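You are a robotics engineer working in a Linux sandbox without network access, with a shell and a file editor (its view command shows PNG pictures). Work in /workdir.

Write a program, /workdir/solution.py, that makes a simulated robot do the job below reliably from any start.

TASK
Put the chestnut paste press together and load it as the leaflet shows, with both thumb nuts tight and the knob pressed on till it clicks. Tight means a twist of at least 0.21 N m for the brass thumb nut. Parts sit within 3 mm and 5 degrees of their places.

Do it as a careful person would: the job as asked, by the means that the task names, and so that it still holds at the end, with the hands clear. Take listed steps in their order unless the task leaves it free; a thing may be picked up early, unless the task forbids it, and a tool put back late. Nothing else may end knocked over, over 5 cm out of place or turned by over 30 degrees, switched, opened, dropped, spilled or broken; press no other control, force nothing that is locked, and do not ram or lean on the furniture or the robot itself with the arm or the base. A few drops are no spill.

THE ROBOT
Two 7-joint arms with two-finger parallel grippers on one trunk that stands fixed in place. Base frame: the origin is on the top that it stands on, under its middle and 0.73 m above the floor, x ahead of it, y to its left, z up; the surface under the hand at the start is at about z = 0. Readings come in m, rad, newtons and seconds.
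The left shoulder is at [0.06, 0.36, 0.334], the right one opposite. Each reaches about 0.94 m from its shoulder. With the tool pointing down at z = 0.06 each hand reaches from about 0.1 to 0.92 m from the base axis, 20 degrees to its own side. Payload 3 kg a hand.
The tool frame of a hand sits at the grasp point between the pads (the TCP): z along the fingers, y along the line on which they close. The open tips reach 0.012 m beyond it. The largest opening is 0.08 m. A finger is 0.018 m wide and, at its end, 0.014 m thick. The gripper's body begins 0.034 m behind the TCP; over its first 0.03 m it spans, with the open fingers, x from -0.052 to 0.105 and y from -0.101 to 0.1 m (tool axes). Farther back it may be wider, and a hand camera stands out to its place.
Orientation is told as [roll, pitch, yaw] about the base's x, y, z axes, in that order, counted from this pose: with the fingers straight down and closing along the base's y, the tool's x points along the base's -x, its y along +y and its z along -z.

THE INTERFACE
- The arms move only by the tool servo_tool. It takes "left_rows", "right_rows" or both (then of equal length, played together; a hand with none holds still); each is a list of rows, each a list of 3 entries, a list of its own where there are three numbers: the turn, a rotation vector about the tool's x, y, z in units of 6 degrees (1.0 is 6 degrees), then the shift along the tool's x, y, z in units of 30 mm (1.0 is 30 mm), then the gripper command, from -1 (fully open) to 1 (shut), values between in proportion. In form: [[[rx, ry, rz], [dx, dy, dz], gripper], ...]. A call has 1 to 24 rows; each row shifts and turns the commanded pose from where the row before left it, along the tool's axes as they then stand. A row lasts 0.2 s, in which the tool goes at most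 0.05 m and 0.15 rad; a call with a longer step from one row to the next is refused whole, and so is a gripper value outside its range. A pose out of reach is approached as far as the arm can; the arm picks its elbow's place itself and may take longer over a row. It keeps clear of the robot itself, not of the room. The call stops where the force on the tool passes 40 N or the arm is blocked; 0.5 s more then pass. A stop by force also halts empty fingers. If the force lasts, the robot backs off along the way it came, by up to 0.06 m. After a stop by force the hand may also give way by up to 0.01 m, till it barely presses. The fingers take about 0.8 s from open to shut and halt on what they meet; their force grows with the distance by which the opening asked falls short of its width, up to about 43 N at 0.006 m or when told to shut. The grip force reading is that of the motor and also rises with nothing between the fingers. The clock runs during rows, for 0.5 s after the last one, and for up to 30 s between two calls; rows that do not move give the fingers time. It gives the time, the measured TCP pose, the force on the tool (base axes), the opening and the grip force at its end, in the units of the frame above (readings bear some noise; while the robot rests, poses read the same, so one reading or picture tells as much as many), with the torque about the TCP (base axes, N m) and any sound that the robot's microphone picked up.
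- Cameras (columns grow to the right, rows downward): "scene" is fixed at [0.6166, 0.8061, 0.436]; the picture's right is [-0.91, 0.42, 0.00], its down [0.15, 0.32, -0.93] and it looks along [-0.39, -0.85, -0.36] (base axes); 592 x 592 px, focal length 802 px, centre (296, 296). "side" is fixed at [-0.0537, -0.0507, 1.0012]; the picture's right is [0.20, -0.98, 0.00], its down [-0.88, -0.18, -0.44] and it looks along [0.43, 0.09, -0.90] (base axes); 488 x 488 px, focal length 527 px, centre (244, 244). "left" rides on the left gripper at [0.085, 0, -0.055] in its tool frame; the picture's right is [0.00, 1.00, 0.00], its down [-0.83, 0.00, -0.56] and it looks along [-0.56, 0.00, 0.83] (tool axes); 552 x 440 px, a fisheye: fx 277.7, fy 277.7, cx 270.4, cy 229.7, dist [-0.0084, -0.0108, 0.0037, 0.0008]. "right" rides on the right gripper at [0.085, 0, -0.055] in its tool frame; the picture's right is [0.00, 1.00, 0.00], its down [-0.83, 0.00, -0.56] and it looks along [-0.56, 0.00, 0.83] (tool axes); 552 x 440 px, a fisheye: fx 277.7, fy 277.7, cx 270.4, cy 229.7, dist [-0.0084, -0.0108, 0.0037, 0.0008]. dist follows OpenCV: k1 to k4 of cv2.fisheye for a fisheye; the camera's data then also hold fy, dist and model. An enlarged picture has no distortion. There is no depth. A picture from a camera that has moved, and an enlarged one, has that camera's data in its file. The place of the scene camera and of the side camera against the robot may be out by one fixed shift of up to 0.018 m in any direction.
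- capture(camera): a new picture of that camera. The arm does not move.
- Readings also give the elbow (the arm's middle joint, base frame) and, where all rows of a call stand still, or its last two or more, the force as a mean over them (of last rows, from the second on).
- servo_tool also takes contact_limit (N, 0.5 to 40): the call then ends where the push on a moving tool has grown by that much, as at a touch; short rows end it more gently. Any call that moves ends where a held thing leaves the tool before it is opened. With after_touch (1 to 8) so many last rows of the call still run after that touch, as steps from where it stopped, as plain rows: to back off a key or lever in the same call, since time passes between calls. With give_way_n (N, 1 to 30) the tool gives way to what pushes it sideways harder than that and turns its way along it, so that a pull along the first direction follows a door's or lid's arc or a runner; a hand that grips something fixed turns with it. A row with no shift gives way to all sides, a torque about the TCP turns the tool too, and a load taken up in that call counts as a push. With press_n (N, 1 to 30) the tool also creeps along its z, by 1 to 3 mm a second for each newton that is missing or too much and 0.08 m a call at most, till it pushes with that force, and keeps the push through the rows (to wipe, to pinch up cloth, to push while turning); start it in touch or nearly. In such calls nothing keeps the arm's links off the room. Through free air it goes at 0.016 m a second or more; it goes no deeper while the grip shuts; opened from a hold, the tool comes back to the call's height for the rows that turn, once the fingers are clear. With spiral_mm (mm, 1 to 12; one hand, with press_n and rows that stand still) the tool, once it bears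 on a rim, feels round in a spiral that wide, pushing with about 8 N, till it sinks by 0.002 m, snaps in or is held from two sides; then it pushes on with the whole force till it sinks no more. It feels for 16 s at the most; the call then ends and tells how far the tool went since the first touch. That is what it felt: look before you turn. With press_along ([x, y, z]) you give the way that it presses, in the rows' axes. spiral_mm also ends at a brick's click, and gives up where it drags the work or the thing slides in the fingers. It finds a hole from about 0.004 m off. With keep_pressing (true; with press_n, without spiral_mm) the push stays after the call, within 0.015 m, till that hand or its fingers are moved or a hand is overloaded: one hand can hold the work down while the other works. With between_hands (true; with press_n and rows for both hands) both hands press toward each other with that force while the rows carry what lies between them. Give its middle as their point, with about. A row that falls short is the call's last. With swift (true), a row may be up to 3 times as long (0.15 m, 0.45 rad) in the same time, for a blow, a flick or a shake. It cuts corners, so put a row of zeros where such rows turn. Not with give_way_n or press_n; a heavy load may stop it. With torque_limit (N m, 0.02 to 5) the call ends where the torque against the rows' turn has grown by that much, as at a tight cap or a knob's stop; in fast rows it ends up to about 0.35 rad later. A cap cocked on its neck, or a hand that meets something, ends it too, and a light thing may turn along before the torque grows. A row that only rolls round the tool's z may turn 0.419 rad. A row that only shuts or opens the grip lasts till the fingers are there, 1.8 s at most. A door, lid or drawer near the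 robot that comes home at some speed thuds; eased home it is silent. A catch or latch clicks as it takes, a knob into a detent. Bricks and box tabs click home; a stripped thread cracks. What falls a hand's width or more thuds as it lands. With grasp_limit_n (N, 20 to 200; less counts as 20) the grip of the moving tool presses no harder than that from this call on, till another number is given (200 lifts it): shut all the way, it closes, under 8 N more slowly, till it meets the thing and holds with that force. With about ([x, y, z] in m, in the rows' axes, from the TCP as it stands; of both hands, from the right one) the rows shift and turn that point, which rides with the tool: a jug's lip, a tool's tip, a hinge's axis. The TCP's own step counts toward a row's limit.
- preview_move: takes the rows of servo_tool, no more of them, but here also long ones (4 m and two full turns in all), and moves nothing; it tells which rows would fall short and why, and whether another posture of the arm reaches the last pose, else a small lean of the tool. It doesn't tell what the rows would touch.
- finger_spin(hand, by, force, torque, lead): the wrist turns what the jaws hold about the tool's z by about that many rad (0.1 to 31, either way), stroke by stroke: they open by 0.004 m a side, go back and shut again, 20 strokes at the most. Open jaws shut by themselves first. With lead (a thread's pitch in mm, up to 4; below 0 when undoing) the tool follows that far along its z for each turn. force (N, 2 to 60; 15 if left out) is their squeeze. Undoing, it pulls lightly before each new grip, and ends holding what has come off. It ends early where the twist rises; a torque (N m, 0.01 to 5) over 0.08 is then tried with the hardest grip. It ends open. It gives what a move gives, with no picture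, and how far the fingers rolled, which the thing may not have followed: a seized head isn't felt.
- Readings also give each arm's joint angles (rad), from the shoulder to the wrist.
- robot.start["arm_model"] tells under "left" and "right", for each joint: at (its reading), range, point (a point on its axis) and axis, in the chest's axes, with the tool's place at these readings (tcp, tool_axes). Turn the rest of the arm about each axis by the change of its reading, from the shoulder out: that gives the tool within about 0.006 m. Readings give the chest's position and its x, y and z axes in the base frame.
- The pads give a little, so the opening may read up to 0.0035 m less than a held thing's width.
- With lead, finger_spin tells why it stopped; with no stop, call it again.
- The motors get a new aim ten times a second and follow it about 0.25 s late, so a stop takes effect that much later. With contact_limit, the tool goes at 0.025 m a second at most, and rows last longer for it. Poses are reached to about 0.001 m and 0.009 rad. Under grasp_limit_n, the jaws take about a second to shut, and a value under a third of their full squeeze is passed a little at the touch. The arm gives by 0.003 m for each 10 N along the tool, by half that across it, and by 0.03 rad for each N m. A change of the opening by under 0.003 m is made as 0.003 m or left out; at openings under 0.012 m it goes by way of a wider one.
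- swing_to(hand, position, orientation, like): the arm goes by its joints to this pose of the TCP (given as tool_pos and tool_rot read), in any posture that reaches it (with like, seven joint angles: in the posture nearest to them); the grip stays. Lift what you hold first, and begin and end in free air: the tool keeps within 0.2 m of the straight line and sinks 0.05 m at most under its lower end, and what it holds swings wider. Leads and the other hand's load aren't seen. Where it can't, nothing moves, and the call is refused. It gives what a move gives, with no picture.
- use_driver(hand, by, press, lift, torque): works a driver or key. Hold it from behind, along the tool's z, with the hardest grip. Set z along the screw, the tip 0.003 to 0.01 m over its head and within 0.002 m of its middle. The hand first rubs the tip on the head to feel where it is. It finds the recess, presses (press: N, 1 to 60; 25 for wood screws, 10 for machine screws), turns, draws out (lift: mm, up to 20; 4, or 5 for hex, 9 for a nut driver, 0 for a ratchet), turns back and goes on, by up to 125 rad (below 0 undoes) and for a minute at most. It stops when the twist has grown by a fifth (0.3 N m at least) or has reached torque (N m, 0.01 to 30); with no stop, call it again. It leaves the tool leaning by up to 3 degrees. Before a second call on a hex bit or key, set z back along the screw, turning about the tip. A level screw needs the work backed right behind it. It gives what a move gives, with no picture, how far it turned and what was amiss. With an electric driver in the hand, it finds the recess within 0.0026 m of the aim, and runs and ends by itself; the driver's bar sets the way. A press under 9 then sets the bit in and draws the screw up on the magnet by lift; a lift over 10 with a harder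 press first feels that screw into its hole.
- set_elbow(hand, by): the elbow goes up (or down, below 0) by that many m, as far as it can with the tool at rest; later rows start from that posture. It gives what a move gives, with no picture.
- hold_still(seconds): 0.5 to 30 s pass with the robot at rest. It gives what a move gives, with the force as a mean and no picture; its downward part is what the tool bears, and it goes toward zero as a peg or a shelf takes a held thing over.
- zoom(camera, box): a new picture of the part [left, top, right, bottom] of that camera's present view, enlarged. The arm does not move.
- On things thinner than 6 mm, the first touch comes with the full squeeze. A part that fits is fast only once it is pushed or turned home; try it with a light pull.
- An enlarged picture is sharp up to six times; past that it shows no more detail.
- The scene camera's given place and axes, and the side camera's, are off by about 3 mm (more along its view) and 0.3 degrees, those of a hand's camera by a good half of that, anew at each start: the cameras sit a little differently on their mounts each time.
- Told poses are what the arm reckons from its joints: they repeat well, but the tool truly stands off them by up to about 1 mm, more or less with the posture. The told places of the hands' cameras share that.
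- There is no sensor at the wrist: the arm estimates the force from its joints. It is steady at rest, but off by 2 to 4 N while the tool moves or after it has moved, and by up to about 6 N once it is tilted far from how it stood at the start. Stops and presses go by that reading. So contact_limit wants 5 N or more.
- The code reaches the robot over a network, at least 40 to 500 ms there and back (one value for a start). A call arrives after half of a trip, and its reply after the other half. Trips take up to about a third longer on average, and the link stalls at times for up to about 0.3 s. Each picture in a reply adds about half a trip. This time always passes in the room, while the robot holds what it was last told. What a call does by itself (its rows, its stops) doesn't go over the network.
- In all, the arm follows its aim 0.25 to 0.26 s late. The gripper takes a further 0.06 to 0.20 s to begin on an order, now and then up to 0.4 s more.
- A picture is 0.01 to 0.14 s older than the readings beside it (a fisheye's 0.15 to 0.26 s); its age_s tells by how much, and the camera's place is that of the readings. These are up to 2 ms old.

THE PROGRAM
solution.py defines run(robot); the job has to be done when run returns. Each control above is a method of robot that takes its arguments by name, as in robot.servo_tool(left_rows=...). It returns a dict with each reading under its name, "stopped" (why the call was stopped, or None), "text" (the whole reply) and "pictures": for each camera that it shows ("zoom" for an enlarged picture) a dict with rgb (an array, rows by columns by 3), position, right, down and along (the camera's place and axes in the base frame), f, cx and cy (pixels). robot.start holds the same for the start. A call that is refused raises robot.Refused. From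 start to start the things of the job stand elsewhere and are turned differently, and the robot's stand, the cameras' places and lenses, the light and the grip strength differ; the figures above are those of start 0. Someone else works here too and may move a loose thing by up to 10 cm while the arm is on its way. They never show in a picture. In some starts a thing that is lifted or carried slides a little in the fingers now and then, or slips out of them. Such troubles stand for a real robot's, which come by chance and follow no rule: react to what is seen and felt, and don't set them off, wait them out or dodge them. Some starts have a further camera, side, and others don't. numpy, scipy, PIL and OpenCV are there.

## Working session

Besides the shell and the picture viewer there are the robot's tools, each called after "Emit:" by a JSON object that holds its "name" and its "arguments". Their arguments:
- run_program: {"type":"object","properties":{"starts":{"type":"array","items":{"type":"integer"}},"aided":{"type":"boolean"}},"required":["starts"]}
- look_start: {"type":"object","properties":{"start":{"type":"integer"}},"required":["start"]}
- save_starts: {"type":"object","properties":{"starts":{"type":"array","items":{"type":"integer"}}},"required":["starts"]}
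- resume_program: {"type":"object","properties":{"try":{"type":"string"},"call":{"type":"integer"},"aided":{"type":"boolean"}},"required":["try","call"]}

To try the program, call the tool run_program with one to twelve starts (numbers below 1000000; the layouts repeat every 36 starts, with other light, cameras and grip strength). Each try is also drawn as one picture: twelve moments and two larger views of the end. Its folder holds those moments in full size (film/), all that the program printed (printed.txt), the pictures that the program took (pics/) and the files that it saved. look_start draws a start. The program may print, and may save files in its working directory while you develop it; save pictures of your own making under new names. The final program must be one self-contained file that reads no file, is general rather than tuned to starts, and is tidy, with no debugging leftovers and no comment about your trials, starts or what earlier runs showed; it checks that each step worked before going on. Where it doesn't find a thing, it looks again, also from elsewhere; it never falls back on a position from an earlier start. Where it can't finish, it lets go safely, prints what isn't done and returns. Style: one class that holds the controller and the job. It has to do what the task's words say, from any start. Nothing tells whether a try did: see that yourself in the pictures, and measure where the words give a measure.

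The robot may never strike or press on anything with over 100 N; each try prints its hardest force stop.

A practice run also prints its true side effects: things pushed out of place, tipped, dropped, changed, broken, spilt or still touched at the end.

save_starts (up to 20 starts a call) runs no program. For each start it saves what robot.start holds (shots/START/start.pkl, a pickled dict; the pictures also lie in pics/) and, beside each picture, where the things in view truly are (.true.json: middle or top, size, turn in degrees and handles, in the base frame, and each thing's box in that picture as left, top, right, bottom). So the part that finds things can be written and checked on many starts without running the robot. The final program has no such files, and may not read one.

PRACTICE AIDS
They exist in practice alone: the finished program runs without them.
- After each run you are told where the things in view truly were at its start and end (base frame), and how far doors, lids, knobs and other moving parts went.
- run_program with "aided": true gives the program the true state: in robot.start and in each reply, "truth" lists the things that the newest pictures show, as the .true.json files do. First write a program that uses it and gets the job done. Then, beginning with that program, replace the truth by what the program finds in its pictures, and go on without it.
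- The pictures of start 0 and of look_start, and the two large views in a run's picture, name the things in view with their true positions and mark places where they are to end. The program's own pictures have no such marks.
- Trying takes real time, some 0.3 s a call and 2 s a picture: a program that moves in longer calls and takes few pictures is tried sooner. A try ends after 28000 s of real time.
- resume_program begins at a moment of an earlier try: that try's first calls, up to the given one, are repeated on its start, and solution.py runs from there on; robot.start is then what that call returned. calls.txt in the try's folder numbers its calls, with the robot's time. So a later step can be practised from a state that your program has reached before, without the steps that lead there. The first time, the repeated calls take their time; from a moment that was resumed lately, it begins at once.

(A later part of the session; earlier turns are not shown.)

```bash
cd /workdir && cat src/h_job.py
```

```text
# ----------------------------------------------------------------------------------------------
# The job
# ----------------------------------------------------------------------------------------------

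# Where each hand camera looks at the table from (x, y, yaw), first and when that isn't enough.
STATIONS = [{"left": [(360, 520, 0), (450, 180, 0), (220, 140, 0)],
             "right": [(360, -480, 0), (450, -180, 0), (220, -140, 0)]},
            {"left": [(260, 680, -40), (470, 380, -60), (380, 60, -30)],
             "right": [(260, -640, 40), (470, -380, 60), (380, -60, 30)]}]
SEARCH_ORDER = ["shelf", "bar", "ring", "die", "paste", "bush", "nut", "knob", "piston", "sleeve", "cup", "barrel"]
GRIP_LIMITS = {"cup": 20, "ring": 20, "barrel": 20, "nut": 33}
DRAG_OPENING = 48
THREAD_LEAD = 1.25 / (2 * np.pi)
THREAD_RUN = 9.7
TIGHT = 0.24
NUDGES = [[(0, 0, 0)], [(0, 0, 0), *circle(1.3, count=4)], [(0, 0, 0), *circle(2.2, count=6)]]
ATTEMPTS = 9
STILL = np.zeros((2, 3))


class Job:
    """Drives the robot through the leaflet. A move that goes wrong raises RuntimeError."""

    def __init__(self, robot):
        self.robot = robot
        self.readings = robot.start
        self.asked = {hand: self.opening(hand) for hand in SIDES}
        self.fisheyes = {hand: lens_of(robot.start["pictures"][hand]) for hand in SIDES}
        self.told_mounts = {hand: inverse(self.pose(hand)) @ told_eye(robot.start["pictures"][hand])
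                            for hand in SIDES}
        self.mounts = {}
        self.room = Record(heights=np.float32(2000) * (CELLS[..., 0] > UNSEEN_FROM), brink=UNSEEN_FROM,
                           holders=np.zeros(MAP_SIZE, bool))
        self.loose = []
        self.press = []
        self.to_do = list(LEAFLET)
        self.hand = "left"
        self.load = None
        self.clicked = False
        self.lost = True
        self.own_ground = np.ones(MAP_SIZE, bool)
        self.fallen = set()
        self.doubts = []
        self.way = None
        self.shunned = []
        self.unseen = None

    # Readings and plain moves of the working hand

    def pose(self, hand=None):
        hand = hand or self.hand
        axes = Rotation.from_euler("xyz", self.readings[hand + "_tool_rot"]).as_matrix() @ FINGERS_DOWN
        return frame(1000 * np.array(self.readings[hand + "_tool_pos"]), axes)

    def opening(self, hand=None):
        return 1000 * self.readings[(hand or self.hand) + "_opening"]

    def joints(self, hand=None):
        return np.array(self.readings[(hand or self.hand) + "_joint angles"])

    def command(self, name, **arguments):
        """Tells whether the call ended early: as the grip slackened, or at a touch or a twist that
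        it was asked to feel for."""
        self.readings = getattr(self.robot, name)(**arguments)
        self.clicked |= "snap" in str(self.readings.get("heard"))
        stopped = self.readings["stopped"]
        if self.load and self.opening() < self.load.opening - 3:
            self.lose_load()
        if stopped and "asked" not in stopped and not self.slackened():
            raise RuntimeError(stopped)
        return bool(stopped)

    def slackened(self):
        return "left the tool" in str(self.readings["stopped"])

    def lose_load(self):
        self.fallen.add(self.load.part.kind)
        self.load = self.way = None
        raise RuntimeError("it has slipped out of the fingers")

    def grip_force(self):
        return np.mean([self.robot.hold_still(seconds=0.5)[self.hand + "_gripper_force"] for _ in range(3)])

    def check_load(self):
        if self.load and self.grip_force() < 0.3:
            self.lose_load()

    def written(self, rows):
        """Rows, each a turn and a shift in the tool's axes, as the robot takes them."""
        grip = float(np.clip(1 - self.asked[self.hand] / 40, -1, 1))
        return {self.hand + "_rows": [[(np.array(turn) / (6 * DEG)).tolist(), (np.array(shift) / 30).tolist(), grip]
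                                      for turn, shift in rows]}

    def play(self, rows, **options):
        return any(self.command("servo_tool", **self.written(rows[first:first + 24]), **options)
                   for first in range(0, len(rows), 24))

    def rows_to(self, goal, pace):
        start = self.pose()
        turn, way = turn_between(start, goal), goal[:3, 3] - start[:3, 3]
        count = int(max(norm(way) / pace, norm(turn) / 0.12)) + 1
        return [(turn / count, way @ start[:3, :3] @ turned(turn * row / count) / count) for row in range(count)]

    def glide(self, goal, pace, settle=False, **options):
        """Moves the tool straight to a pose, by pace a row."""
        touched = self.play(self.rows_to(goal, pace) + [STILL] * 2 * settle, **options)
        if self.slackened():
            self.check_load()
            return self.glide(goal, pace, settle, **options)
        if not touched and norm(self.pose()[:3, 3] - goal[:3, 3]) > 6 + pace / 2:
            raise RuntimeError("the arm fell short of its aim")
        return touched

    def lift(self, height, pace, **options):
        return self.glide(raised(self.pose(), height), pace, **options)

    def grip(self, opening, **options):
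        self.asked[self.hand] = min(opening, 80)
        self.play([STILL], **options)

    def skin(self):
        """Points on the hand and its load, in the tool's frame."""
        load = [bounds(Record(kind=self.load.part.kind, pose=inverse(self.load.grasp)), 0)] if self.load else []
        return np.vstack([hand_skin(self.opening())[::2], *load])

    def maps(self, hand, angle=None, without=None):
        """What one hand has to keep clear of, with the other arm waiting at an angle."""
        heights = self.room.heights.copy()
        stamp_idle_arm(heights, OTHER[hand], angle or self.joints(OTHER[hand])[0])
        for part in self.loose + self.press:
            if part is not without:
                stamp_part(heights, part.kind, part.pose)
        return maps_of(heights, self.room.brink)

    def swing(self, goal):
        """Swings to a posture; tells whether there was a clear way."""
        chain = route(self.maps(self.hand), self.hand, self.joints(), goal, self.skin())
        for joints in chain:
            self.swing_straight(self.joints(), joints)
        return bool(chain)

    def swing_straight(self, start, goal):
        """Swings from one posture to another. Close to itself the robot only lets the tool glide."""
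        pose = forward(self.hand, goal)
        if stray(self.hand, start, goal) < 140:
            try:
                angles = Rotation.from_matrix(pose[:3, :3] @ FINGERS_DOWN).as_euler("xyz")
                while self.command("swing_to", hand=self.hand, position=(pose[:3, 3] / 1000).tolist(),
                                   orientation=angles.tolist(), like=goal.tolist()):
                    self.check_load()
                return
            except self.robot.Refused:
                if abs(goal - start).max() < 0.3:
                    self.glide(pose, 25)
                    return
        self.swing_straight(start, (start + goal) / 2)
        self.swing_straight((start + goal) / 2, goal)

    def rise(self):
        """Takes the hand and its load up, slowly at first, until they clear everything."""
        points = apply(self.pose(), self.skin())
        height, rows = TALLEST - FINGER_TIP - points[:, 2].min(), []
        for way, pace in (((0, 0, min(height, 32)), 8), (way_out(self.room.brink, points), 8),
                          ((0, 0, max(height - 32, 0)), 30)):
            count = int(np.ceil(norm(way) / pace))
            rows += [((0, 0, 0), way @ self.pose()[:3, :3] / max(count, 1))] * count
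        if height > 2 and self.play(rows):
            self.check_load()
            self.rise()

    def use(self, hand, angle=PARKED[0]):
        """Makes one hand the working one; the other arm goes to wait at an angle."""
        self.hand, waiting = OTHER[hand], np.r_[angle, PARKED[1:]]
        if abs((self.joints() - waiting) / (1, 3, 3, 3, 3, 3, 3)).max() > 0.15 and not self.swing(waiting):
            raise RuntimeError("the other arm can't get out of the way")
        self.hand = hand

    # Looking

    def view(self, picture):
        view = view_of(picture, told_eye(picture) @ inverse(self.told_mounts[self.hand]), self.mounts[self.hand])
        mask_hand(view, self.opening())
        return view

    def zoom(self, middle, half):
        """An enlarged picture of a part of the hand camera's view."""
        middle = np.clip(middle, half, self.fisheyes[self.hand].size - half)
        box = np.r_[middle - half, middle + half].astype(float)
        return self.robot.zoom(camera=self.hand, box=box.tolist())["pictures"]["zoom"]

    def look_at(self, points):
        eye = self.pose() @ self.mounts[self.hand]
        pixels = through(self.fisheyes[self.hand], apply(inverse(eye), points))
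        low, high = pixels.min(0), pixels.max(0)
        return self.view(self.zoom((low + high) / 2, np.clip(max(high - low) / 2, 48, 170)))

    def set_camera_right(self):
        told = self.told_mounts[self.hand]
        picture = self.zoom(self.fisheyes[self.hand].centre + (0, 105), np.array([160, 65]))
        self.mounts[self.hand] = shifted(told, -mount_error(view_of(picture, told_eye(picture) @ inverse(told), told)))

    def survey(self):
        """Maps the table and finds the base and the parts that are still to be fitted."""
        wide, close = [], []
        for stations in STATIONS:
            for hand in sorted(SIDES, key=lambda hand: hand != self.hand):
                self.use(hand)
                self.grip(80)
                for x, y, yaw in stations[hand]:
                    axes = tool_axes(yaw * DEG, 22 * DEG)
                    tool = frame((x, y, 450) - axes @ self.told_mounts[hand][:3, 3], axes)
                    if not self.swing(easiest_posture(hand, tool)[0]):
                        raise RuntimeError("there is no clear way for the arm")
                    self.play([STILL])
                    if hand not in self.mounts:
                        self.set_camera_right()
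                    wide.append(self.view(self.robot.capture(camera=hand)["pictures"][hand]))
                    close.append(self.view(self.zoom(self.fisheyes[hand].centre - (0, 60), 150)))
            self.room = room_of(wide, self.room.holders)
            for view in close:
                mask_leaflets(view, self.room)
            sure = self.find_press(close) and self.find_parts(close)
            if sure:
                break
        if not self.press:
            raise RuntimeError("the base is not to be seen")
        for part in self.press[:1] + self.loose:
            take_out(self.room, part)
        if sure and self.own_ground.all():
            self.own_ground = grown(self.room.bare, 4) | np.any([footprint(part, 80) for part in self.loose], 0)
        self.lost = False

    def choose(self, views, kind, allowed):
        """The likeliest part of a kind on the allowed cells; None if nothing is like it."""
        looks, found = LOOKS[kind], []
        for rests in ([(z, 0) for z in looks.rests], [(0, lean) for lean in looks.leans]):
            for part in find(views, kind, allowed, rests):
                if any(doubt.kind == kind and sighted(doubt.view, part, (), 0.5) is None for doubt in self.doubts):
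                    part.likeness *= 0.6
                found.append(part)
            best = max(found, key=lambda part: part.likeness, default=None)
            if best and best.likeness > 0.75 * looks.usual and kind not in self.fallen:
                break
        return best if best and best.likeness > 0.45 * looks.usual else None

    def find_press(self, views):
        """Finds the base, with whatever is fitted to it; tells whether its place is known."""
        covered, best = cv2.blur(self.room.bare.astype(np.float32), (41, 41)) < 0.8, 0.3
        for base in self.press[:1] + find(views, "base", self.room.within & covered, [(0, 0)]):
            press = moved_press(self.press or [base], base.pose)
            fit(views, [group(press, (3, 3, 2, 0, 0, 3))], reaches=(2, 1.5, 1, 1))
            score = likeness(views, press[0], press)
            if score > best:
                self.press, best = levelled(press), score
        return bool(self.press)

    def find_parts(self, views):
        """Tells whether all parts were found beyond doubt."""
        self.loose = []
        for kind in sorted((step.kind for step in self.to_do), key=SEARCH_ORDER.index):
            allowed = self.room.within & self.own_ground
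            for other in self.press[:1] + self.loose:
                allowed &= ~footprint(other, 0.7 * (SHAPES[kind].slab or (0, SHAPES[kind].radius))[1])
            part = self.choose(views, kind, allowed)
            if part:
                part.pose = settled(part)
                self.loose.append(part)
        return sum(part.likeness > 0.65 * LOOKS[part.kind].usual for part in self.loose) == len(self.to_do)

    def sight_part(self, part):
        """Measures where a loose part stands, from close by."""
        others = [other for other in self.loose + self.press if other is not part]
        view = self.look_at(bounds(part, 10))
        pose = sighted(view, part, others, 0.5 * 0.85 ** len(self.doubts))
        if pose is None:
            self.doubts.append(Record(kind=part.kind, view=view))
            raise RuntimeError(f"the {part.kind} is not where it was")
        part.pose = pose

    def sight_load(self, view, others):
        """Measures how the load sits in the fingers."""
        load = self.load
        squeeze = view.tool @ np.diag([1, load.opening / load.step.width if load.part.kind == "paste" else 1, 1, 1])
        kept = Record(kind=load.part.kind, pose=squeeze @ inverse(load.grasp))
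        shift = best_shift([view], [kept], lattice((12, 0, 12), 0.6) @ view.tool[:3, :3].T, others)
        slid = Record(kind=kept.kind, pose=shifted(kept.pose, shift))
        for body in (kept, slid):
            fit([view], [group([body], (1.5, 0.7, 1.5, 0.7, 2, 0.7 if SHAPES[body.kind].slab else 0))], others)
            body.support = support(view, [body], others)
        seen = slid if slid.support > 1.1 * kept.support else kept
        if seen.support < 0.2:
            self.check_load()
            raise RuntimeError(f"the {seen.kind} does not sit right in the fingers")
        held = inverse(squeeze) @ seen.pose
        load.grasp = inverse(frame(held[:3, 3], Rotation.from_matrix(held[:3, :3]).as_matrix()))
        return seen

    def sight_press(self, points, reach):
        """Measures where the press and the load are, in one picture of some points."""
        held = Record(kind=self.load.part.kind, pose=self.pose() @ inverse(self.load.grasp))
        view = self.look_at(np.vstack([points, bounds(held, 5)]))
        held = self.sight_load(view, self.press)
        shift = best_shift([view], self.press, lattice((reach, reach, 0), reach / 8), [held], reach / 12)
< truncated lines 306-538 >
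...f self.glide(tool, 3, contact_limit=8) and self.pose()[2, 3] > tool[2, 3] + 2.5:
            raise RuntimeError("the hand met something on its way down")
        if part.kind == "paste":
            self.pinch(step.width)
        else:
            self.grip(0, grasp_limit_n=GRIP_LIMITS.get(part.kind, 200))
        if not -min(7, 0.75 * step.width) < self.opening() - step.width < 2:
            raise RuntimeError("the fingers did not close on it")
        off = inverse(part.pose @ pick.grasp) @ self.pose()
        grasp = pick.grasp @ frame(off[:3, 3] * (1, 0, 1), spin(1, turn_between(np.eye(4), off)[1]))
        self.loose = [other for other in self.loose if other is not part]
        self.load = Record(part=part, step=step, grasp=grasp, opening=self.opening(), pick=pick)
        self.doubts = []

    def pinch(self, width):
        """Holds something soft. Jaws that come from far or ask for much squeeze it too hard."""
        for opening in width - np.arange(1.6, 6):
            self.grip(width + 8, grasp_limit_n=200)
            self.grip(opening + 3.2)
            self.grip(opening)
            self.grip(self.opening() if self.opening() > opening - 3 else opening)
            if self.grip_force() > 0.6:
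                return
        raise RuntimeError("the fingers did not close on it")

    def drag(self, plan):
        """Draws the press over the table by one of its posts."""
        tool, self.lost = plan.pick.tool, True
        depth = POST_TOP + 30 - tool[2, 3]
        self.go_down(raised(tool, depth))
        if self.glide(tool, 5, contact_limit=10):
            raise RuntimeError("the hand met something on its way down")
        self.grip(0, grasp_limit_n=200)
        if self.opening() < 3:
            raise RuntimeError("the fingers did not close on the post")
        self.play(self.rows_to(shifted(self.pose(), plan.way), 4) + [STILL])
        self.press = moved_press(self.press, plan.end)
        self.grip(DRAG_OPENING)
        self.lift(depth, 5)

    def underside(self):
        return (self.pose() @ inverse(self.load.grasp))[2, 3]

    def lower_to(self, height, pace, force):
        """Lowers the load until its underside is at a height; tells whether it got there."""
        self.lift(height - self.underside(), pace, contact_limit=force)
        return self.underside() < height + 2

    def let_go(self):
        """Opens the fingers and lifts them off the part, which is returned."""
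        part, step = self.load.part, self.load.step
        part.pose = self.pose() @ inverse(self.load.grasp)
        self.load = None
        self.grip(step.width + 8)
        self.lift(self.overlap(part, self.pose()) + 8, 5)
        return part

    def set_down(self, put):
        """Puts the load on the table."""
        put = self.bring(put)
        self.go_down(raised(put.stance, 40) @ self.load.grasp)
        held = Record(kind=self.load.part.kind, pose=self.pose() @ inverse(self.load.grasp))
        self.sight_load(self.look_at(bounds(held, 12)), [])
        if not self.glide(raised(put.stance, 6) @ self.load.grasp, 5, contact_limit=10):
            self.lift(-7, 1, contact_limit=6)
        self.loose.append(self.let_go())
        self.rise()

    def held_seat(self, step, gate):
        """A step's seat, turned as the load is."""
        seat, held = self.seat_of(step, gate), self.pose() @ inverse(self.load.grasp)
        if SHAPES[step.kind].slab:
            return nearest_alike(step.kind, seat, held)
        return upright(seat[:3, 3], yaw_of(held))

    def look_over_seat(self, step):
        """Holds the load where one picture shows both it and what it has to go on or into."""
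        form, seat, top = SHAPES[step.kind], self.held_seat(step, 0), step.gates[0][1]
        mouth = Record(kind=step.kind, pose=raised(seat, top - step.seat))
        if form.slab:
            maps, side = self.maps(self.hand), np.copysign(1, self.load.grasp[1, 3])
            asides = [mouth.pose @ frame((0, side * way, 20)) @ self.load.grasp for way in (-60, -40, 70, 0)]
            tool = next((tool for tool in asides if descent_to(maps, self.hand, tool, self.skin(), 0)), asides[-1])
            points = apply(self.press[0].pose, list(product((-POST, POST), [0], (0, POST_TOP))))
        else:
            tool = raised(mouth.pose, 18 + 1.3 * form.radius) @ self.load.grasp
            points = apply(mouth.pose, np.vstack([circle(form.radius + 12), circle(form.radius + 12, -20)]))
        self.go_down(tool)
        self.sight_press(points, 3)

    def pass_gate(self, step, gate, nudges):
        """Leads the load down past one of its gates, trying each nudge in turn."""
        height = step.gates[gate][1]
        seat = self.held_seat(step, gate)
        for nudge in nudges:
            for gap in (12, 6, 3, 1.5):
                if self.underside() > height + gap + 1 or gap < 2:
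                    tool = shifted(seat, np.add(nudge, (0, 0, height + gap - step.seat))) @ self.load.grasp
                    self.glide(tool, max(gap / 2, 2), contact_limit=8)
            if self.lower_to(max(height - 6, step.seat + step.short), 1.5, 8):
                return True
            self.lift(height + 5 - self.underside(), 2)
        return False

    def insert(self, step, put):
        self.bring(put)
        self.sight_press(bounds(self.press[0], 0), 8)
        for nudges in NUDGES:
            if clearance(self.maps(self.hand), apply(raised(self.held_seat(step, -1), step.short) @ self.load.grasp,
                                                     hand_skin(step.width + 8)[:len(HAND_SKIN)])) < 0:
                raise RuntimeError(f"the hand has no room with the {step.kind} held like this")
            self.look_over_seat(step)
            if all(self.pass_gate(step, gate, nudges) for gate in range(len(step.gates))) and self.slide_home(step):
                return
            self.lift(step.gates[0][1] + 20 - self.underside(), 5)
        raise RuntimeError(f"the {step.kind} does not go in")

    def slide_home(self, step):
        """Lowers the load the rest of the way, in line with the base as far as its guide has play."""
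        off = apply(self.press[0].pose, (step.at, 0, step.seat)) - self.seat_of(step)[:3, 3]
        if norm(off) > 0.5:
            self.glide(shifted(self.pose(), unit(off) * min(norm(off), 1.5)), 1, contact_limit=8)
        end = step.seat + step.short
        for force in (10, 13, 16):
            if self.underside() < end + 6 or self.lower_to(end + 4, 5, force):
                return self.lower_to(end - 0.5, 1, 6) or self.underside() < end + 3
        return False

    def roll(self, angle, sink=0.0, pace=0.38, **options):
        """Turns the tool about its own axis, clockwise from above; returns whether a twist
        stopped it and how far it got."""
        count, start = int(abs(angle) / pace) + 1, self.pose()
        twisted = self.play([((0, 0, angle / count), (0, 0, sink / count))] * count, **options)
        return twisted, (turn_between(start, self.pose())[2] - angle / 2 + np.pi) % (2 * np.pi) + angle / 2 - np.pi

    def screw_down(self, step):
        """Turns the held nut down its post stroke by stroke, past the thread's length and until two
        strokes running end at a firm twist. The pads slip before the thread would suffer."""
        load, self.load = self.load, None
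        x, y, floor = (upright(self.seat_of(step)[:3, 3], yaw_of(self.pose() @ inverse(load.grasp))) @ load.grasp)[:3, 3]
        top, run, firm = self.pose()[2, 3], 0, 0
        for _ in range(45):
            first, last = free_roll(self.maps(self.hand), self.hand, self.joints(), hand_skin(step.width + 10))
            angle = min(last, 4.2)
            pace, torque = (0.1, TIGHT) if run > THREAD_RUN else (0.38, 0.8)
            twisted, angle = self.roll(angle, min(angle * THREAD_LEAD, self.pose()[2, 3] - floor), pace,
                                       torque_limit=torque)
            firm = firm + 1 if twisted and angle < 0.6 else 0
            run += angle * THREAD_LEAD
            if firm > 1 or run > 1.5 * THREAD_RUN:
                break
            self.grip(step.width + 10)
            self.roll(max(first, last - (2 if run > THREAD_RUN else 4.2)) - angle)
            axes = tool_axes(yaw_of(self.pose() @ frame(rotation=FINGERS_DOWN)))
            self.glide(frame((x, y, max(floor, top - run)), axes), 2)
            self.grip(0)
            if self.opening() < step.width - 5:
                raise RuntimeError("the fingers have lost the nut")
        if firm < 2:
            raise RuntimeError("the nut does not come tight")
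        self.load = load

    def press_home(self, step):
        """Pushes the knob with the shut fingers, ever deeper until it clicks. The arm's give limits
        the force, and each push is brief so as to spare the paste."""
        top = self.seat_of(step)[:3, 3] + (0, 0, SHAPES["knob"].height + step.short)
        axes = self.pose()[:3, :3]
        tool = frame(top - FINGER_TIP * axes[:, 2], axes)
        self.glide(raised(tool, 15), 5)
        self.grip(0)
        for depth in (18, 22, 26, 29, 32, 35):
            if not self.clicked:
                self.glide(raised(tool, 3), 3, settle=True)
                self.play([((0, 0, 0), way * depth * axes[2]) for way in (-1, 1)])
        self.glide(raised(tool, 20), 5)
        self.grip(60)
        if not self.clicked:
            raise RuntimeError("the knob does not click")

    def accept(self, step, part):
        """Adds a part to the press if it is in its place, else to the loose ones; tells which."""
        off = part.pose[:3, 3] - self.seat_of(step)[:3, 3]
        if norm(off[:2]) > 3 or off[2] > (3 if step.short else 4.5) or lean_of(part.pose) > 5 * DEG:
            self.loose.append(part)
            return False
        self.press = levelled(self.press + [part])
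        return True

    def search_seat(self, step):
        """Looks for a missing part in its seat. One that was let go there is taken to be there."""
        seat = self.seat_of(step)
        ways = [self.best_descent(self.maps(hand), hand, step, alike(step.kind, raised(seat, 60)),
                                  grasp_of(step, step.spots[0], 0), 30) for hand in SIDES]
        way, part = min((way for way in ways if way), key=lambda way: way.cost, default=None), None
        if way:
            self.use(way.hand)
            self.grip(step.width + 30)
            if self.hover(way):
                self.go_down(way.tool)
                part = self.sight_seat(step, yaw_of(seat))
                self.rise()
        return part or (Record(kind=step.kind, pose=seat) if self.unseen is step else None)

    def carry_out(self, step):
        """Takes a step's part one leg further; tells whether it is in its place then."""
        parts = [part for part in self.loose if part.kind == step.kind]
        if len(parts) < sum(other.kind == step.kind for other in self.to_do):
            part = self.search_seat(step)
            if part and step.kind == "nut":
                self.loose.append(part)
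            elif part and self.accept(step, part):
                return True
            parts = [part] if part else parts
        plan = min((self.plan(step, part) for part in parts), key=lambda plan: plan.cost, default=None)
        if not plan:
            raise RuntimeError("it is not to be seen")
        stuck = plan.cost == np.inf
        if stuck or crampedness(self.press[0].pose) > 1:
            plan = self.plan_room(step, parts[0], self.tracks() + self.clearings(parts[0]) * int(stuck)) or plan
        if plan.cost == np.inf:
            raise RuntimeError("no hand can bring it to its place")
        self.use(plan.pick.hand, plan.angle)
        self.grip(plan.step.width + 12 if plan.part else DRAG_OPENING)
        if not self.hover(plan.pick):
            return False
        if not plan.part:
            self.drag(plan)
            return False
        self.take(plan.step, plan.part, plan.pick)
        if plan.final:
            return self.fit_in(step, plan.put)
        self.rise()
        if lean_of(plan.part.pose) > FALLEN:
            self.lost = True
            self.fallen.add(step.kind)
        self.set_down(plan.put)
        return False

    def fit_in(self, step, put):
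        """Fits the load into the press; tells whether it is in its place then."""
        self.clicked = False
        if step.kind != "nut" or norm(self.load.part.pose[:3, 3] - self.seat_of(step)[:3, 3]) > 12:
            self.rise()
            self.insert(step, put)
        if step.kind == "nut":
            self.screw_down(step)
        yaw = yaw_of(self.let_go().pose)
        if step.kind == "knob":
            self.press_home(step)
        self.lift(45, 15, settle=True)
        part = self.sight_seat(step, yaw)
        self.rise()
        if not part:
            self.unseen, self.way = step, None
            raise RuntimeError("it is not to be seen in its place")
        return self.accept(step, part)

    def free_hand(self):
        """After a trouble: lifts the hand clear and puts what it still holds on the table."""
        if not self.load:
            self.grip(self.opening() + 8)
        self.rise()
        if self.load:
            load, maps = self.load, self.maps(self.hand)
            ways = (self.best_descent(maps, self.hand, load.step, alike(load.part.kind, place), load.grasp, 12)
                    for place in self.free_places(load.part)[:30])
            self.set_down(next((way for way in ways if way), load.pick))

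    def get_ready(self):
        """Lifts both hands from where they start and parks the one that looks second."""
        for self.hand in SIDES:
            tool = self.pose()
            self.glide(frame((min(tool[0, 3], 480), tool[1, 3], 400), tool[:3, :3]), 30)
        self.use("left")

    def attempt(self, action, subject):
        """Does something and returns what it gives; after a trouble, tells of it and returns None."""
        try:
            return action()
        except Exception as trouble:
            print(f"{subject}: {trouble}")
            self.lost = True
            self.shunned += [(self.way, 6)] if self.way else []
            return None
        finally:
            self.way = None

    def advance(self):
        if self.lost:
            self.free_hand()
            self.survey()
        return self.carry_out(self.to_do[0])

    def run(self):
        self.attempt(self.get_ready, "start")
        troubles = 0
        while self.to_do and troubles < ATTEMPTS:
            if self.attempt(self.advance, self.to_do[0].kind):
                self.to_do.pop(0)
                troubles = 0
            else:
                troubles += 1 if self.lost else 0.5
        if self.to_do:
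            self.attempt(self.free_hand, "end")
            print("Not done: " + ", ".join(step.kind for step in self.to_do))
        self.attempt(lambda: self.use(OTHER[self.hand]), "end")


def run(robot):
    Job(robot).run()
```

```bash
cd /workdir && sed -n 304,540p src/h_job.py
```

```text
        held = self.sight_load(view, self.press)
        shift = best_shift([view], self.press, lattice((reach, reach, 0), reach / 8), [held], reach / 12)
        kept, slid = ([Record(kind=part.kind, pose=shifted(part.pose, way)) for part in self.press] for way in (0, shift))
        for press in (kept, slid):
            play = [group([part], (0.5, 0.5, 0.3, 0, 0, 0.3 if SHAPES[part.kind].slab else 0)) for part in press[1:]]
            fit([view], [group(press, (2, 2, 1, 0.2, 0.2, 1)), *play], [held])
        seen = slid if support(view, slid, [held]) > 1.1 * support(view, kept, [held]) + 0.02 else kept
        if support(view, seen, [held]) < 0.2:
            raise RuntimeError("the press is not where it was")
        self.press = seen

    def sight_seat(self, step, yaw):
        """The part that sits in a step's seat or is caught just above it; None if none is seen."""
        home = Record(kind=step.kind, pose=upright(self.seat_of(step)[:3, 3], yaw))
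        view = self.look_at(bounds(home, 20))
        shift = best_shift([view], [home], lattice((2, 2, 12), 0.7) + (0, 0, 14), self.press)
        caught = Record(kind=step.kind, pose=shifted(home.pose, shift))
        for part in (home, caught):
            press = [Record(kind=other.kind, pose=other.pose) for other in self.press]
            fit([view], [group([*press, part], (1, 1, 1.5, 0.1, 0.1, 0.3)),
                         group([part], (1, 1, 1.5, 2, 2, 0.5 if SHAPES[part.kind].slab else 0))])
            part.support = support(view, [part], press)
            part.pose = self.press[0].pose @ inverse(press[0].pose) @ part.pose
        part = caught if caught.support > 1.2 * home.support + 0.03 else home
        return part if part.support > 0.18 else None

    # Planning

    def seat_of(self, step, gate=-1):
        """Where a step's part sits when it is in line with one of its gates."""
        kind, height = step.gates[gate]
        guide = next((part for part in self.press if part.kind == kind), self.press[0]).pose
        x, y, _ = apply(guide, (step.at, 0, height - guide[2, 3]))
        return upright((x, y, step.seat), yaw_of(self.press[0].pose))

    def blame(self, way):
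        """What a descent costs more because ones like it have led to trouble."""
        return sum(weight * (1 if norm(turn_between(bad.tool, way.tool)) < 0.5 else 0.2) for bad, weight in self.shunned
                   if bad.hand == way.hand and norm(bad.tool[:3, 3] - way.tool[:3, 3]) < 30)

    def best_descent(self, maps, hand, step, stances, grasp, gap, screw=False):
        """The cheapest descent that brings a grasp, with a gap to open by, to one of a part's stances."""
        skin, found = hand_skin(step.width + gap), []
        for stance in stances if fits_hand(step.kind, grasp) else []:
            way = descent_to(maps, hand, stance @ grasp, skin, TALLEST + step.tip)
            if way:
                way.stances, way.stance, way.grasp = stances, stance, grasp
                way.cost += self.blame(way)
                found.append(way)
        if screw:
            found = sorted(found, key=lambda way: way.cost)[:8]
            for way in found:
                way.cost += 8 / (np.ptp(free_roll(maps, hand, way.low, skin)) + 0.01) - 1.6
        return min(found, key=lambda way: way.cost, default=None)

    def free_places(self, part, reserved=False):
        taken = ~self.room.bare | reserved
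        for other in self.loose + self.press:
            if other is not part:
                taken |= footprint(other, 4)
        return free_places(part.kind, taken)

    def plan(self, step, part, reserved=False):
        """How to take a part and where to bring it: to the press, or else to a place on the table
        from which it can get there. Given reserved cells, it is only to be taken off them."""
        if lean_of(part.pose) > FALLEN:
            return self.plan_turn(step, part, reserved)
        maps = lru_cache(None)(lambda hand, angle: self.maps(hand, angle, part))
        stops = [part.pose, raised(self.seat_of(step), step.short)]

        @lru_cache(None)
        def descent(stop, hand, angle, spot, tilt):
            return self.best_descent(maps(hand, angle), hand, step, alike(step.kind, stops[stop]),
                                     grasp_of(step, spot, tilt), 8 if stop == 1 else 12,
                                     stop == 1 and step.kind == "nut")

        def leg(start, end):
            best = Record(cost=np.inf)
            tilts = TILTS[:1] if end == 1 and step.kind == "nut" else TILTS
            for tilt, hand, spot in product(tilts, SIDES, step.spots):
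                angle = waiting_angle(OTHER[hand], [stops[stop] for stop in (start, end) if stop < 2])
                cost = TILT_COST * abs(tilt) + 0.6 * (hand != self.hand)
                ways = {}
                for stop in sorted((start, end)):
                    ways[stop] = cost < best.cost - 0.6 and descent(stop, hand, angle, spot, tilt)
                    cost += ways[stop].cost if ways[stop] else np.inf
                if cost < best.cost:
                    best = Record(cost=cost, part=part, step=step, angle=angle, pick=ways[start], put=ways[end],
                                  final=end == 1)
            return best

        aside = np.any(reserved)
        best = Record(cost=np.inf) if aside else leg(0, 1)
        if best.cost > 12:
            for place in self.free_places(part, reserved)[:90 if SHAPES[part.kind].slab else 12]:
                stops.append(place)
                first = leg(0, len(stops) - 1)
                if first.cost + RELAY_COST < best.cost:
                    first.cost += RELAY_COST + (0 if aside else leg(len(stops) - 1, 1).cost)
                    best = min(best, first, key=lambda plan: plan.cost)
        return best

    def plan_turn(self, step, part, reserved):
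        """How to take a fallen part and put it down turned towards upright, or else at a better place."""
        kind, lean, best = part.kind, lean_of(part.pose), Record(cost=np.inf)
        if lean > UPSIDE_DOWN:
            step = leaflet_step(kind, step.seat, step.gates, *HEAD_GRIPS[kind][::-1])
        places = [place[:3, 3] for place in self.free_places(part, reserved)[:40:8]]
        for hand in SIDES:
            angle = waiting_angle(OTHER[hand], [part.pose])
            maps = self.maps(hand, angle, part)
            for side, tilt, turn in TURNS:
                grasp = grasp_of(step, (2.5 * side * (lean < UPSIDE_DOWN), 0), tilt * DEG + side * lean)
                pick = self.best_descent(maps, hand, step, alike(kind, part.pose), grasp, 12)
                if not pick or pick.cost + 20 * (not turn) > best.cost:
                    continue
                rests = [resting(kind, -side * max(lean - turn * DEG, 0), yaw * DEG) for yaw in range(0, 360, 30)]
                drop = max(4 - apply(rests[0] @ grasp, hand_skin(80))[:, 2].min(), 0)
                stances = [shifted(rest, place + (0, 0, drop)) for place in places for rest in rests]
                put = self.best_descent(maps, hand, step, stances, grasp, 8)
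                cost = pick.cost + put.cost + drop / 3 + 20 * (not turn) if put else np.inf
                if cost < best.cost:
                    best = Record(cost=cost, part=part, step=step, angle=angle, pick=pick, put=put, final=False)
        return best

    def imagined(self, base, gone):
        """The job as it would stand with the base in another pose and some loose parts gone."""
        job = copy(self)
        job.press = moved_press(self.press, base)
        job.loose = [part for part in self.loose if all(part is not other for other in gone)]
        return job

    def clearings(self, part):
        """Ways to make room around a part by putting its neighbours aside."""
        near = sorted(self.loose, key=lambda other: norm(other.pose[:2, 3] - part.pose[:2, 3]))[1:4]
        return [Record(poses=[self.press[0].pose], gone=gone, reserved=footprint(part, 130), cost=2 * len(gone))
                for gone in [[other] for other in near] + [near] * (len(near) > 1)]

    def tracks(self):
        """Ways to make room by dragging the press, once the parts on its track are put aside."""
        base, options = self.press[0].pose, []
        fixed = ~self.room.bare & ~np.any([footprint(other, 20) for other in self.loose + self.press], 0)
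        fixed |= (self.room.heights > 8) | (robot_heights() > 0) & ~footprint(self.press[0], 14)
        for at, way in product((-POST, POST), np.vstack([circle(length, count=16) for length in (60, 100, 140, 190)])):
            poses, track = dragged(base, at, way), np.zeros(MAP_SIZE, np.float32)
            for pose in poses:
                stamp(track, bounds(Record(kind="base", pose=pose), 6), 1)
            if crampedness(poses[-1]) < 0.8 and not (fixed & (track > 0)).any():
                gone = [other for other in self.loose if track[cell_of(bounds(other, 8))].any()]
                options.append(Record(poses=poses, gone=gone, reserved=grown(track > 0, 50), at=at, way=way,
                                      cost=3 + norm(way) / 50 + 2 * len(gone) + 6 * crampedness(poses[-1])))
        return options

    def plan_drag(self, option):
        """How to grip a post low down, so that the hand has room all along its track."""
        post, found = upright(apply(option.poses[0], (option.at, 0, DRAG_GRIP.seat))), []
        for hand in SIDES:
            angle = waiting_angle(OTHER[hand], [post, shifted(post, option.way)])
            maps = {share: self.imagined(option.poses[round(share * (len(option.poses) - 1))], option.gone)
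                    .maps(hand, angle) for share in (0, 0.33, 0.67, 1)}
            for stance, tilt in product(alike("sleeve", post), (-60, 72, 84)):
                tool, ways = stance @ grasp_of(DRAG_GRIP, (0, 0), tilt * DEG) @ frame((0, 0, 7)), []
                for share in maps:
                    ways.append(all(ways) and descent_to(maps[share], hand, shifted(tool, share * option.way),
                                                         hand_skin(DRAG_OPENING), TALLEST))
                if all(ways):
                    pull = max(0.2 - unit(option.way) @ tool[:3, 2], 0)
                    found.append(Record(cost=max(way.cost for way in ways) + 15 * pull + self.blame(ways[0]), part=None,
                                        angle=angle, pick=ways[0], way=option.way, end=option.poses[-1]))
        return min(found, key=lambda plan: plan.cost, default=Record(cost=np.inf))

    def plan_room(self, step, part, options):
        """The next thing to do in the best of some ways to make room for a part; None if none helps."""
        steps, best, least = {step.kind: step for step in LEAFLET}, None, np.inf
        for option in sorted(options, key=lambda option: option.cost):
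            if option.cost + 2 > least:
                break
            plans = [self.plan_drag(option)] if len(option.poses) > 1 else []
            later = self.imagined(option.poses[-1], option.gone).plan(step, part)
            cost = option.cost + sum(plan.cost for plan in [later, *plans]) / 5
            if cost < least:
                asides = [self.plan(steps[other.kind], other, option.reserved) for other in option.gone]
                first = min(asides or plans, key=lambda plan: plan.cost)
                if first.cost < np.inf:
                    best, least = first, cost
        return best

    # Handling

    def before_sill(self, tool):
        return shifted(tool, way_out(self.room.brink, apply(tool, self.skin())))

    def go_down(self, tool):
        """Goes to a pose below, slowly over the last part of the way."""
        free = self.before_sill(tool)
        if self.pose()[2, 3] > tool[2, 3] + 30:
            self.glide(raised(free, 24), 30)
        if free[0, 3] < tool[0, 3] - 5:
            self.glide(free, 8)
        self.glide(tool, 8, settle=True)

    def hover(self, way):
        """Swings to the top of a descent; tells whether the robot agrees that it can go down there."""
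        self.way = way
        if self.swing(way.high):
            self.play([STILL])
            rows = self.rows_to(self.before_sill(way.tool), 25)
            if "short" not in self.robot.preview_move(**self.written(rows))["text"]:
                return True
        self.shunned.append((way, 25))
        return False

    def bring(self, put):
        """Carries the load to the top of a descent, or of one like it if that one won't do."""
        load, stances = self.load, put.stances
        for _ in range(4):
            if put and self.hover(put):
                return put
            put = self.best_descent(self.maps(self.hand), self.hand, load.step, stances, load.grasp, 8,
                                    load.step.kind == "nut")
        raise RuntimeError("the hand can't bring it down")

    def overlap(self, part, tool):
        """How far a part reaches up past the finger tips, with the tool in a pose."""
        return corners_of(part.kind, part.pose)[:, 2].max() - tool[2, 3] + FINGER_TIP

    def take(self, step, part, pick):
        part.pose = pick.stance
        self.sight_part(part)
        tool = grasp_on(part, pick.grasp)
        self.go_down(raised(tool, self.overlap(part, tool) + 25))
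        self.sight_part(part)
        tool = grasp_on(part, pick.grasp)
        self.glide(raised(tool, self.overlap(part, tool) + 5), 5)
        if self.glide(tool, 3, contact_limit=8) and self.pose()[2, 3] > tool[2, 3] + 2.5:
            raise RuntimeError("the hand met something on its way down")
        if part.kind == "paste":
```

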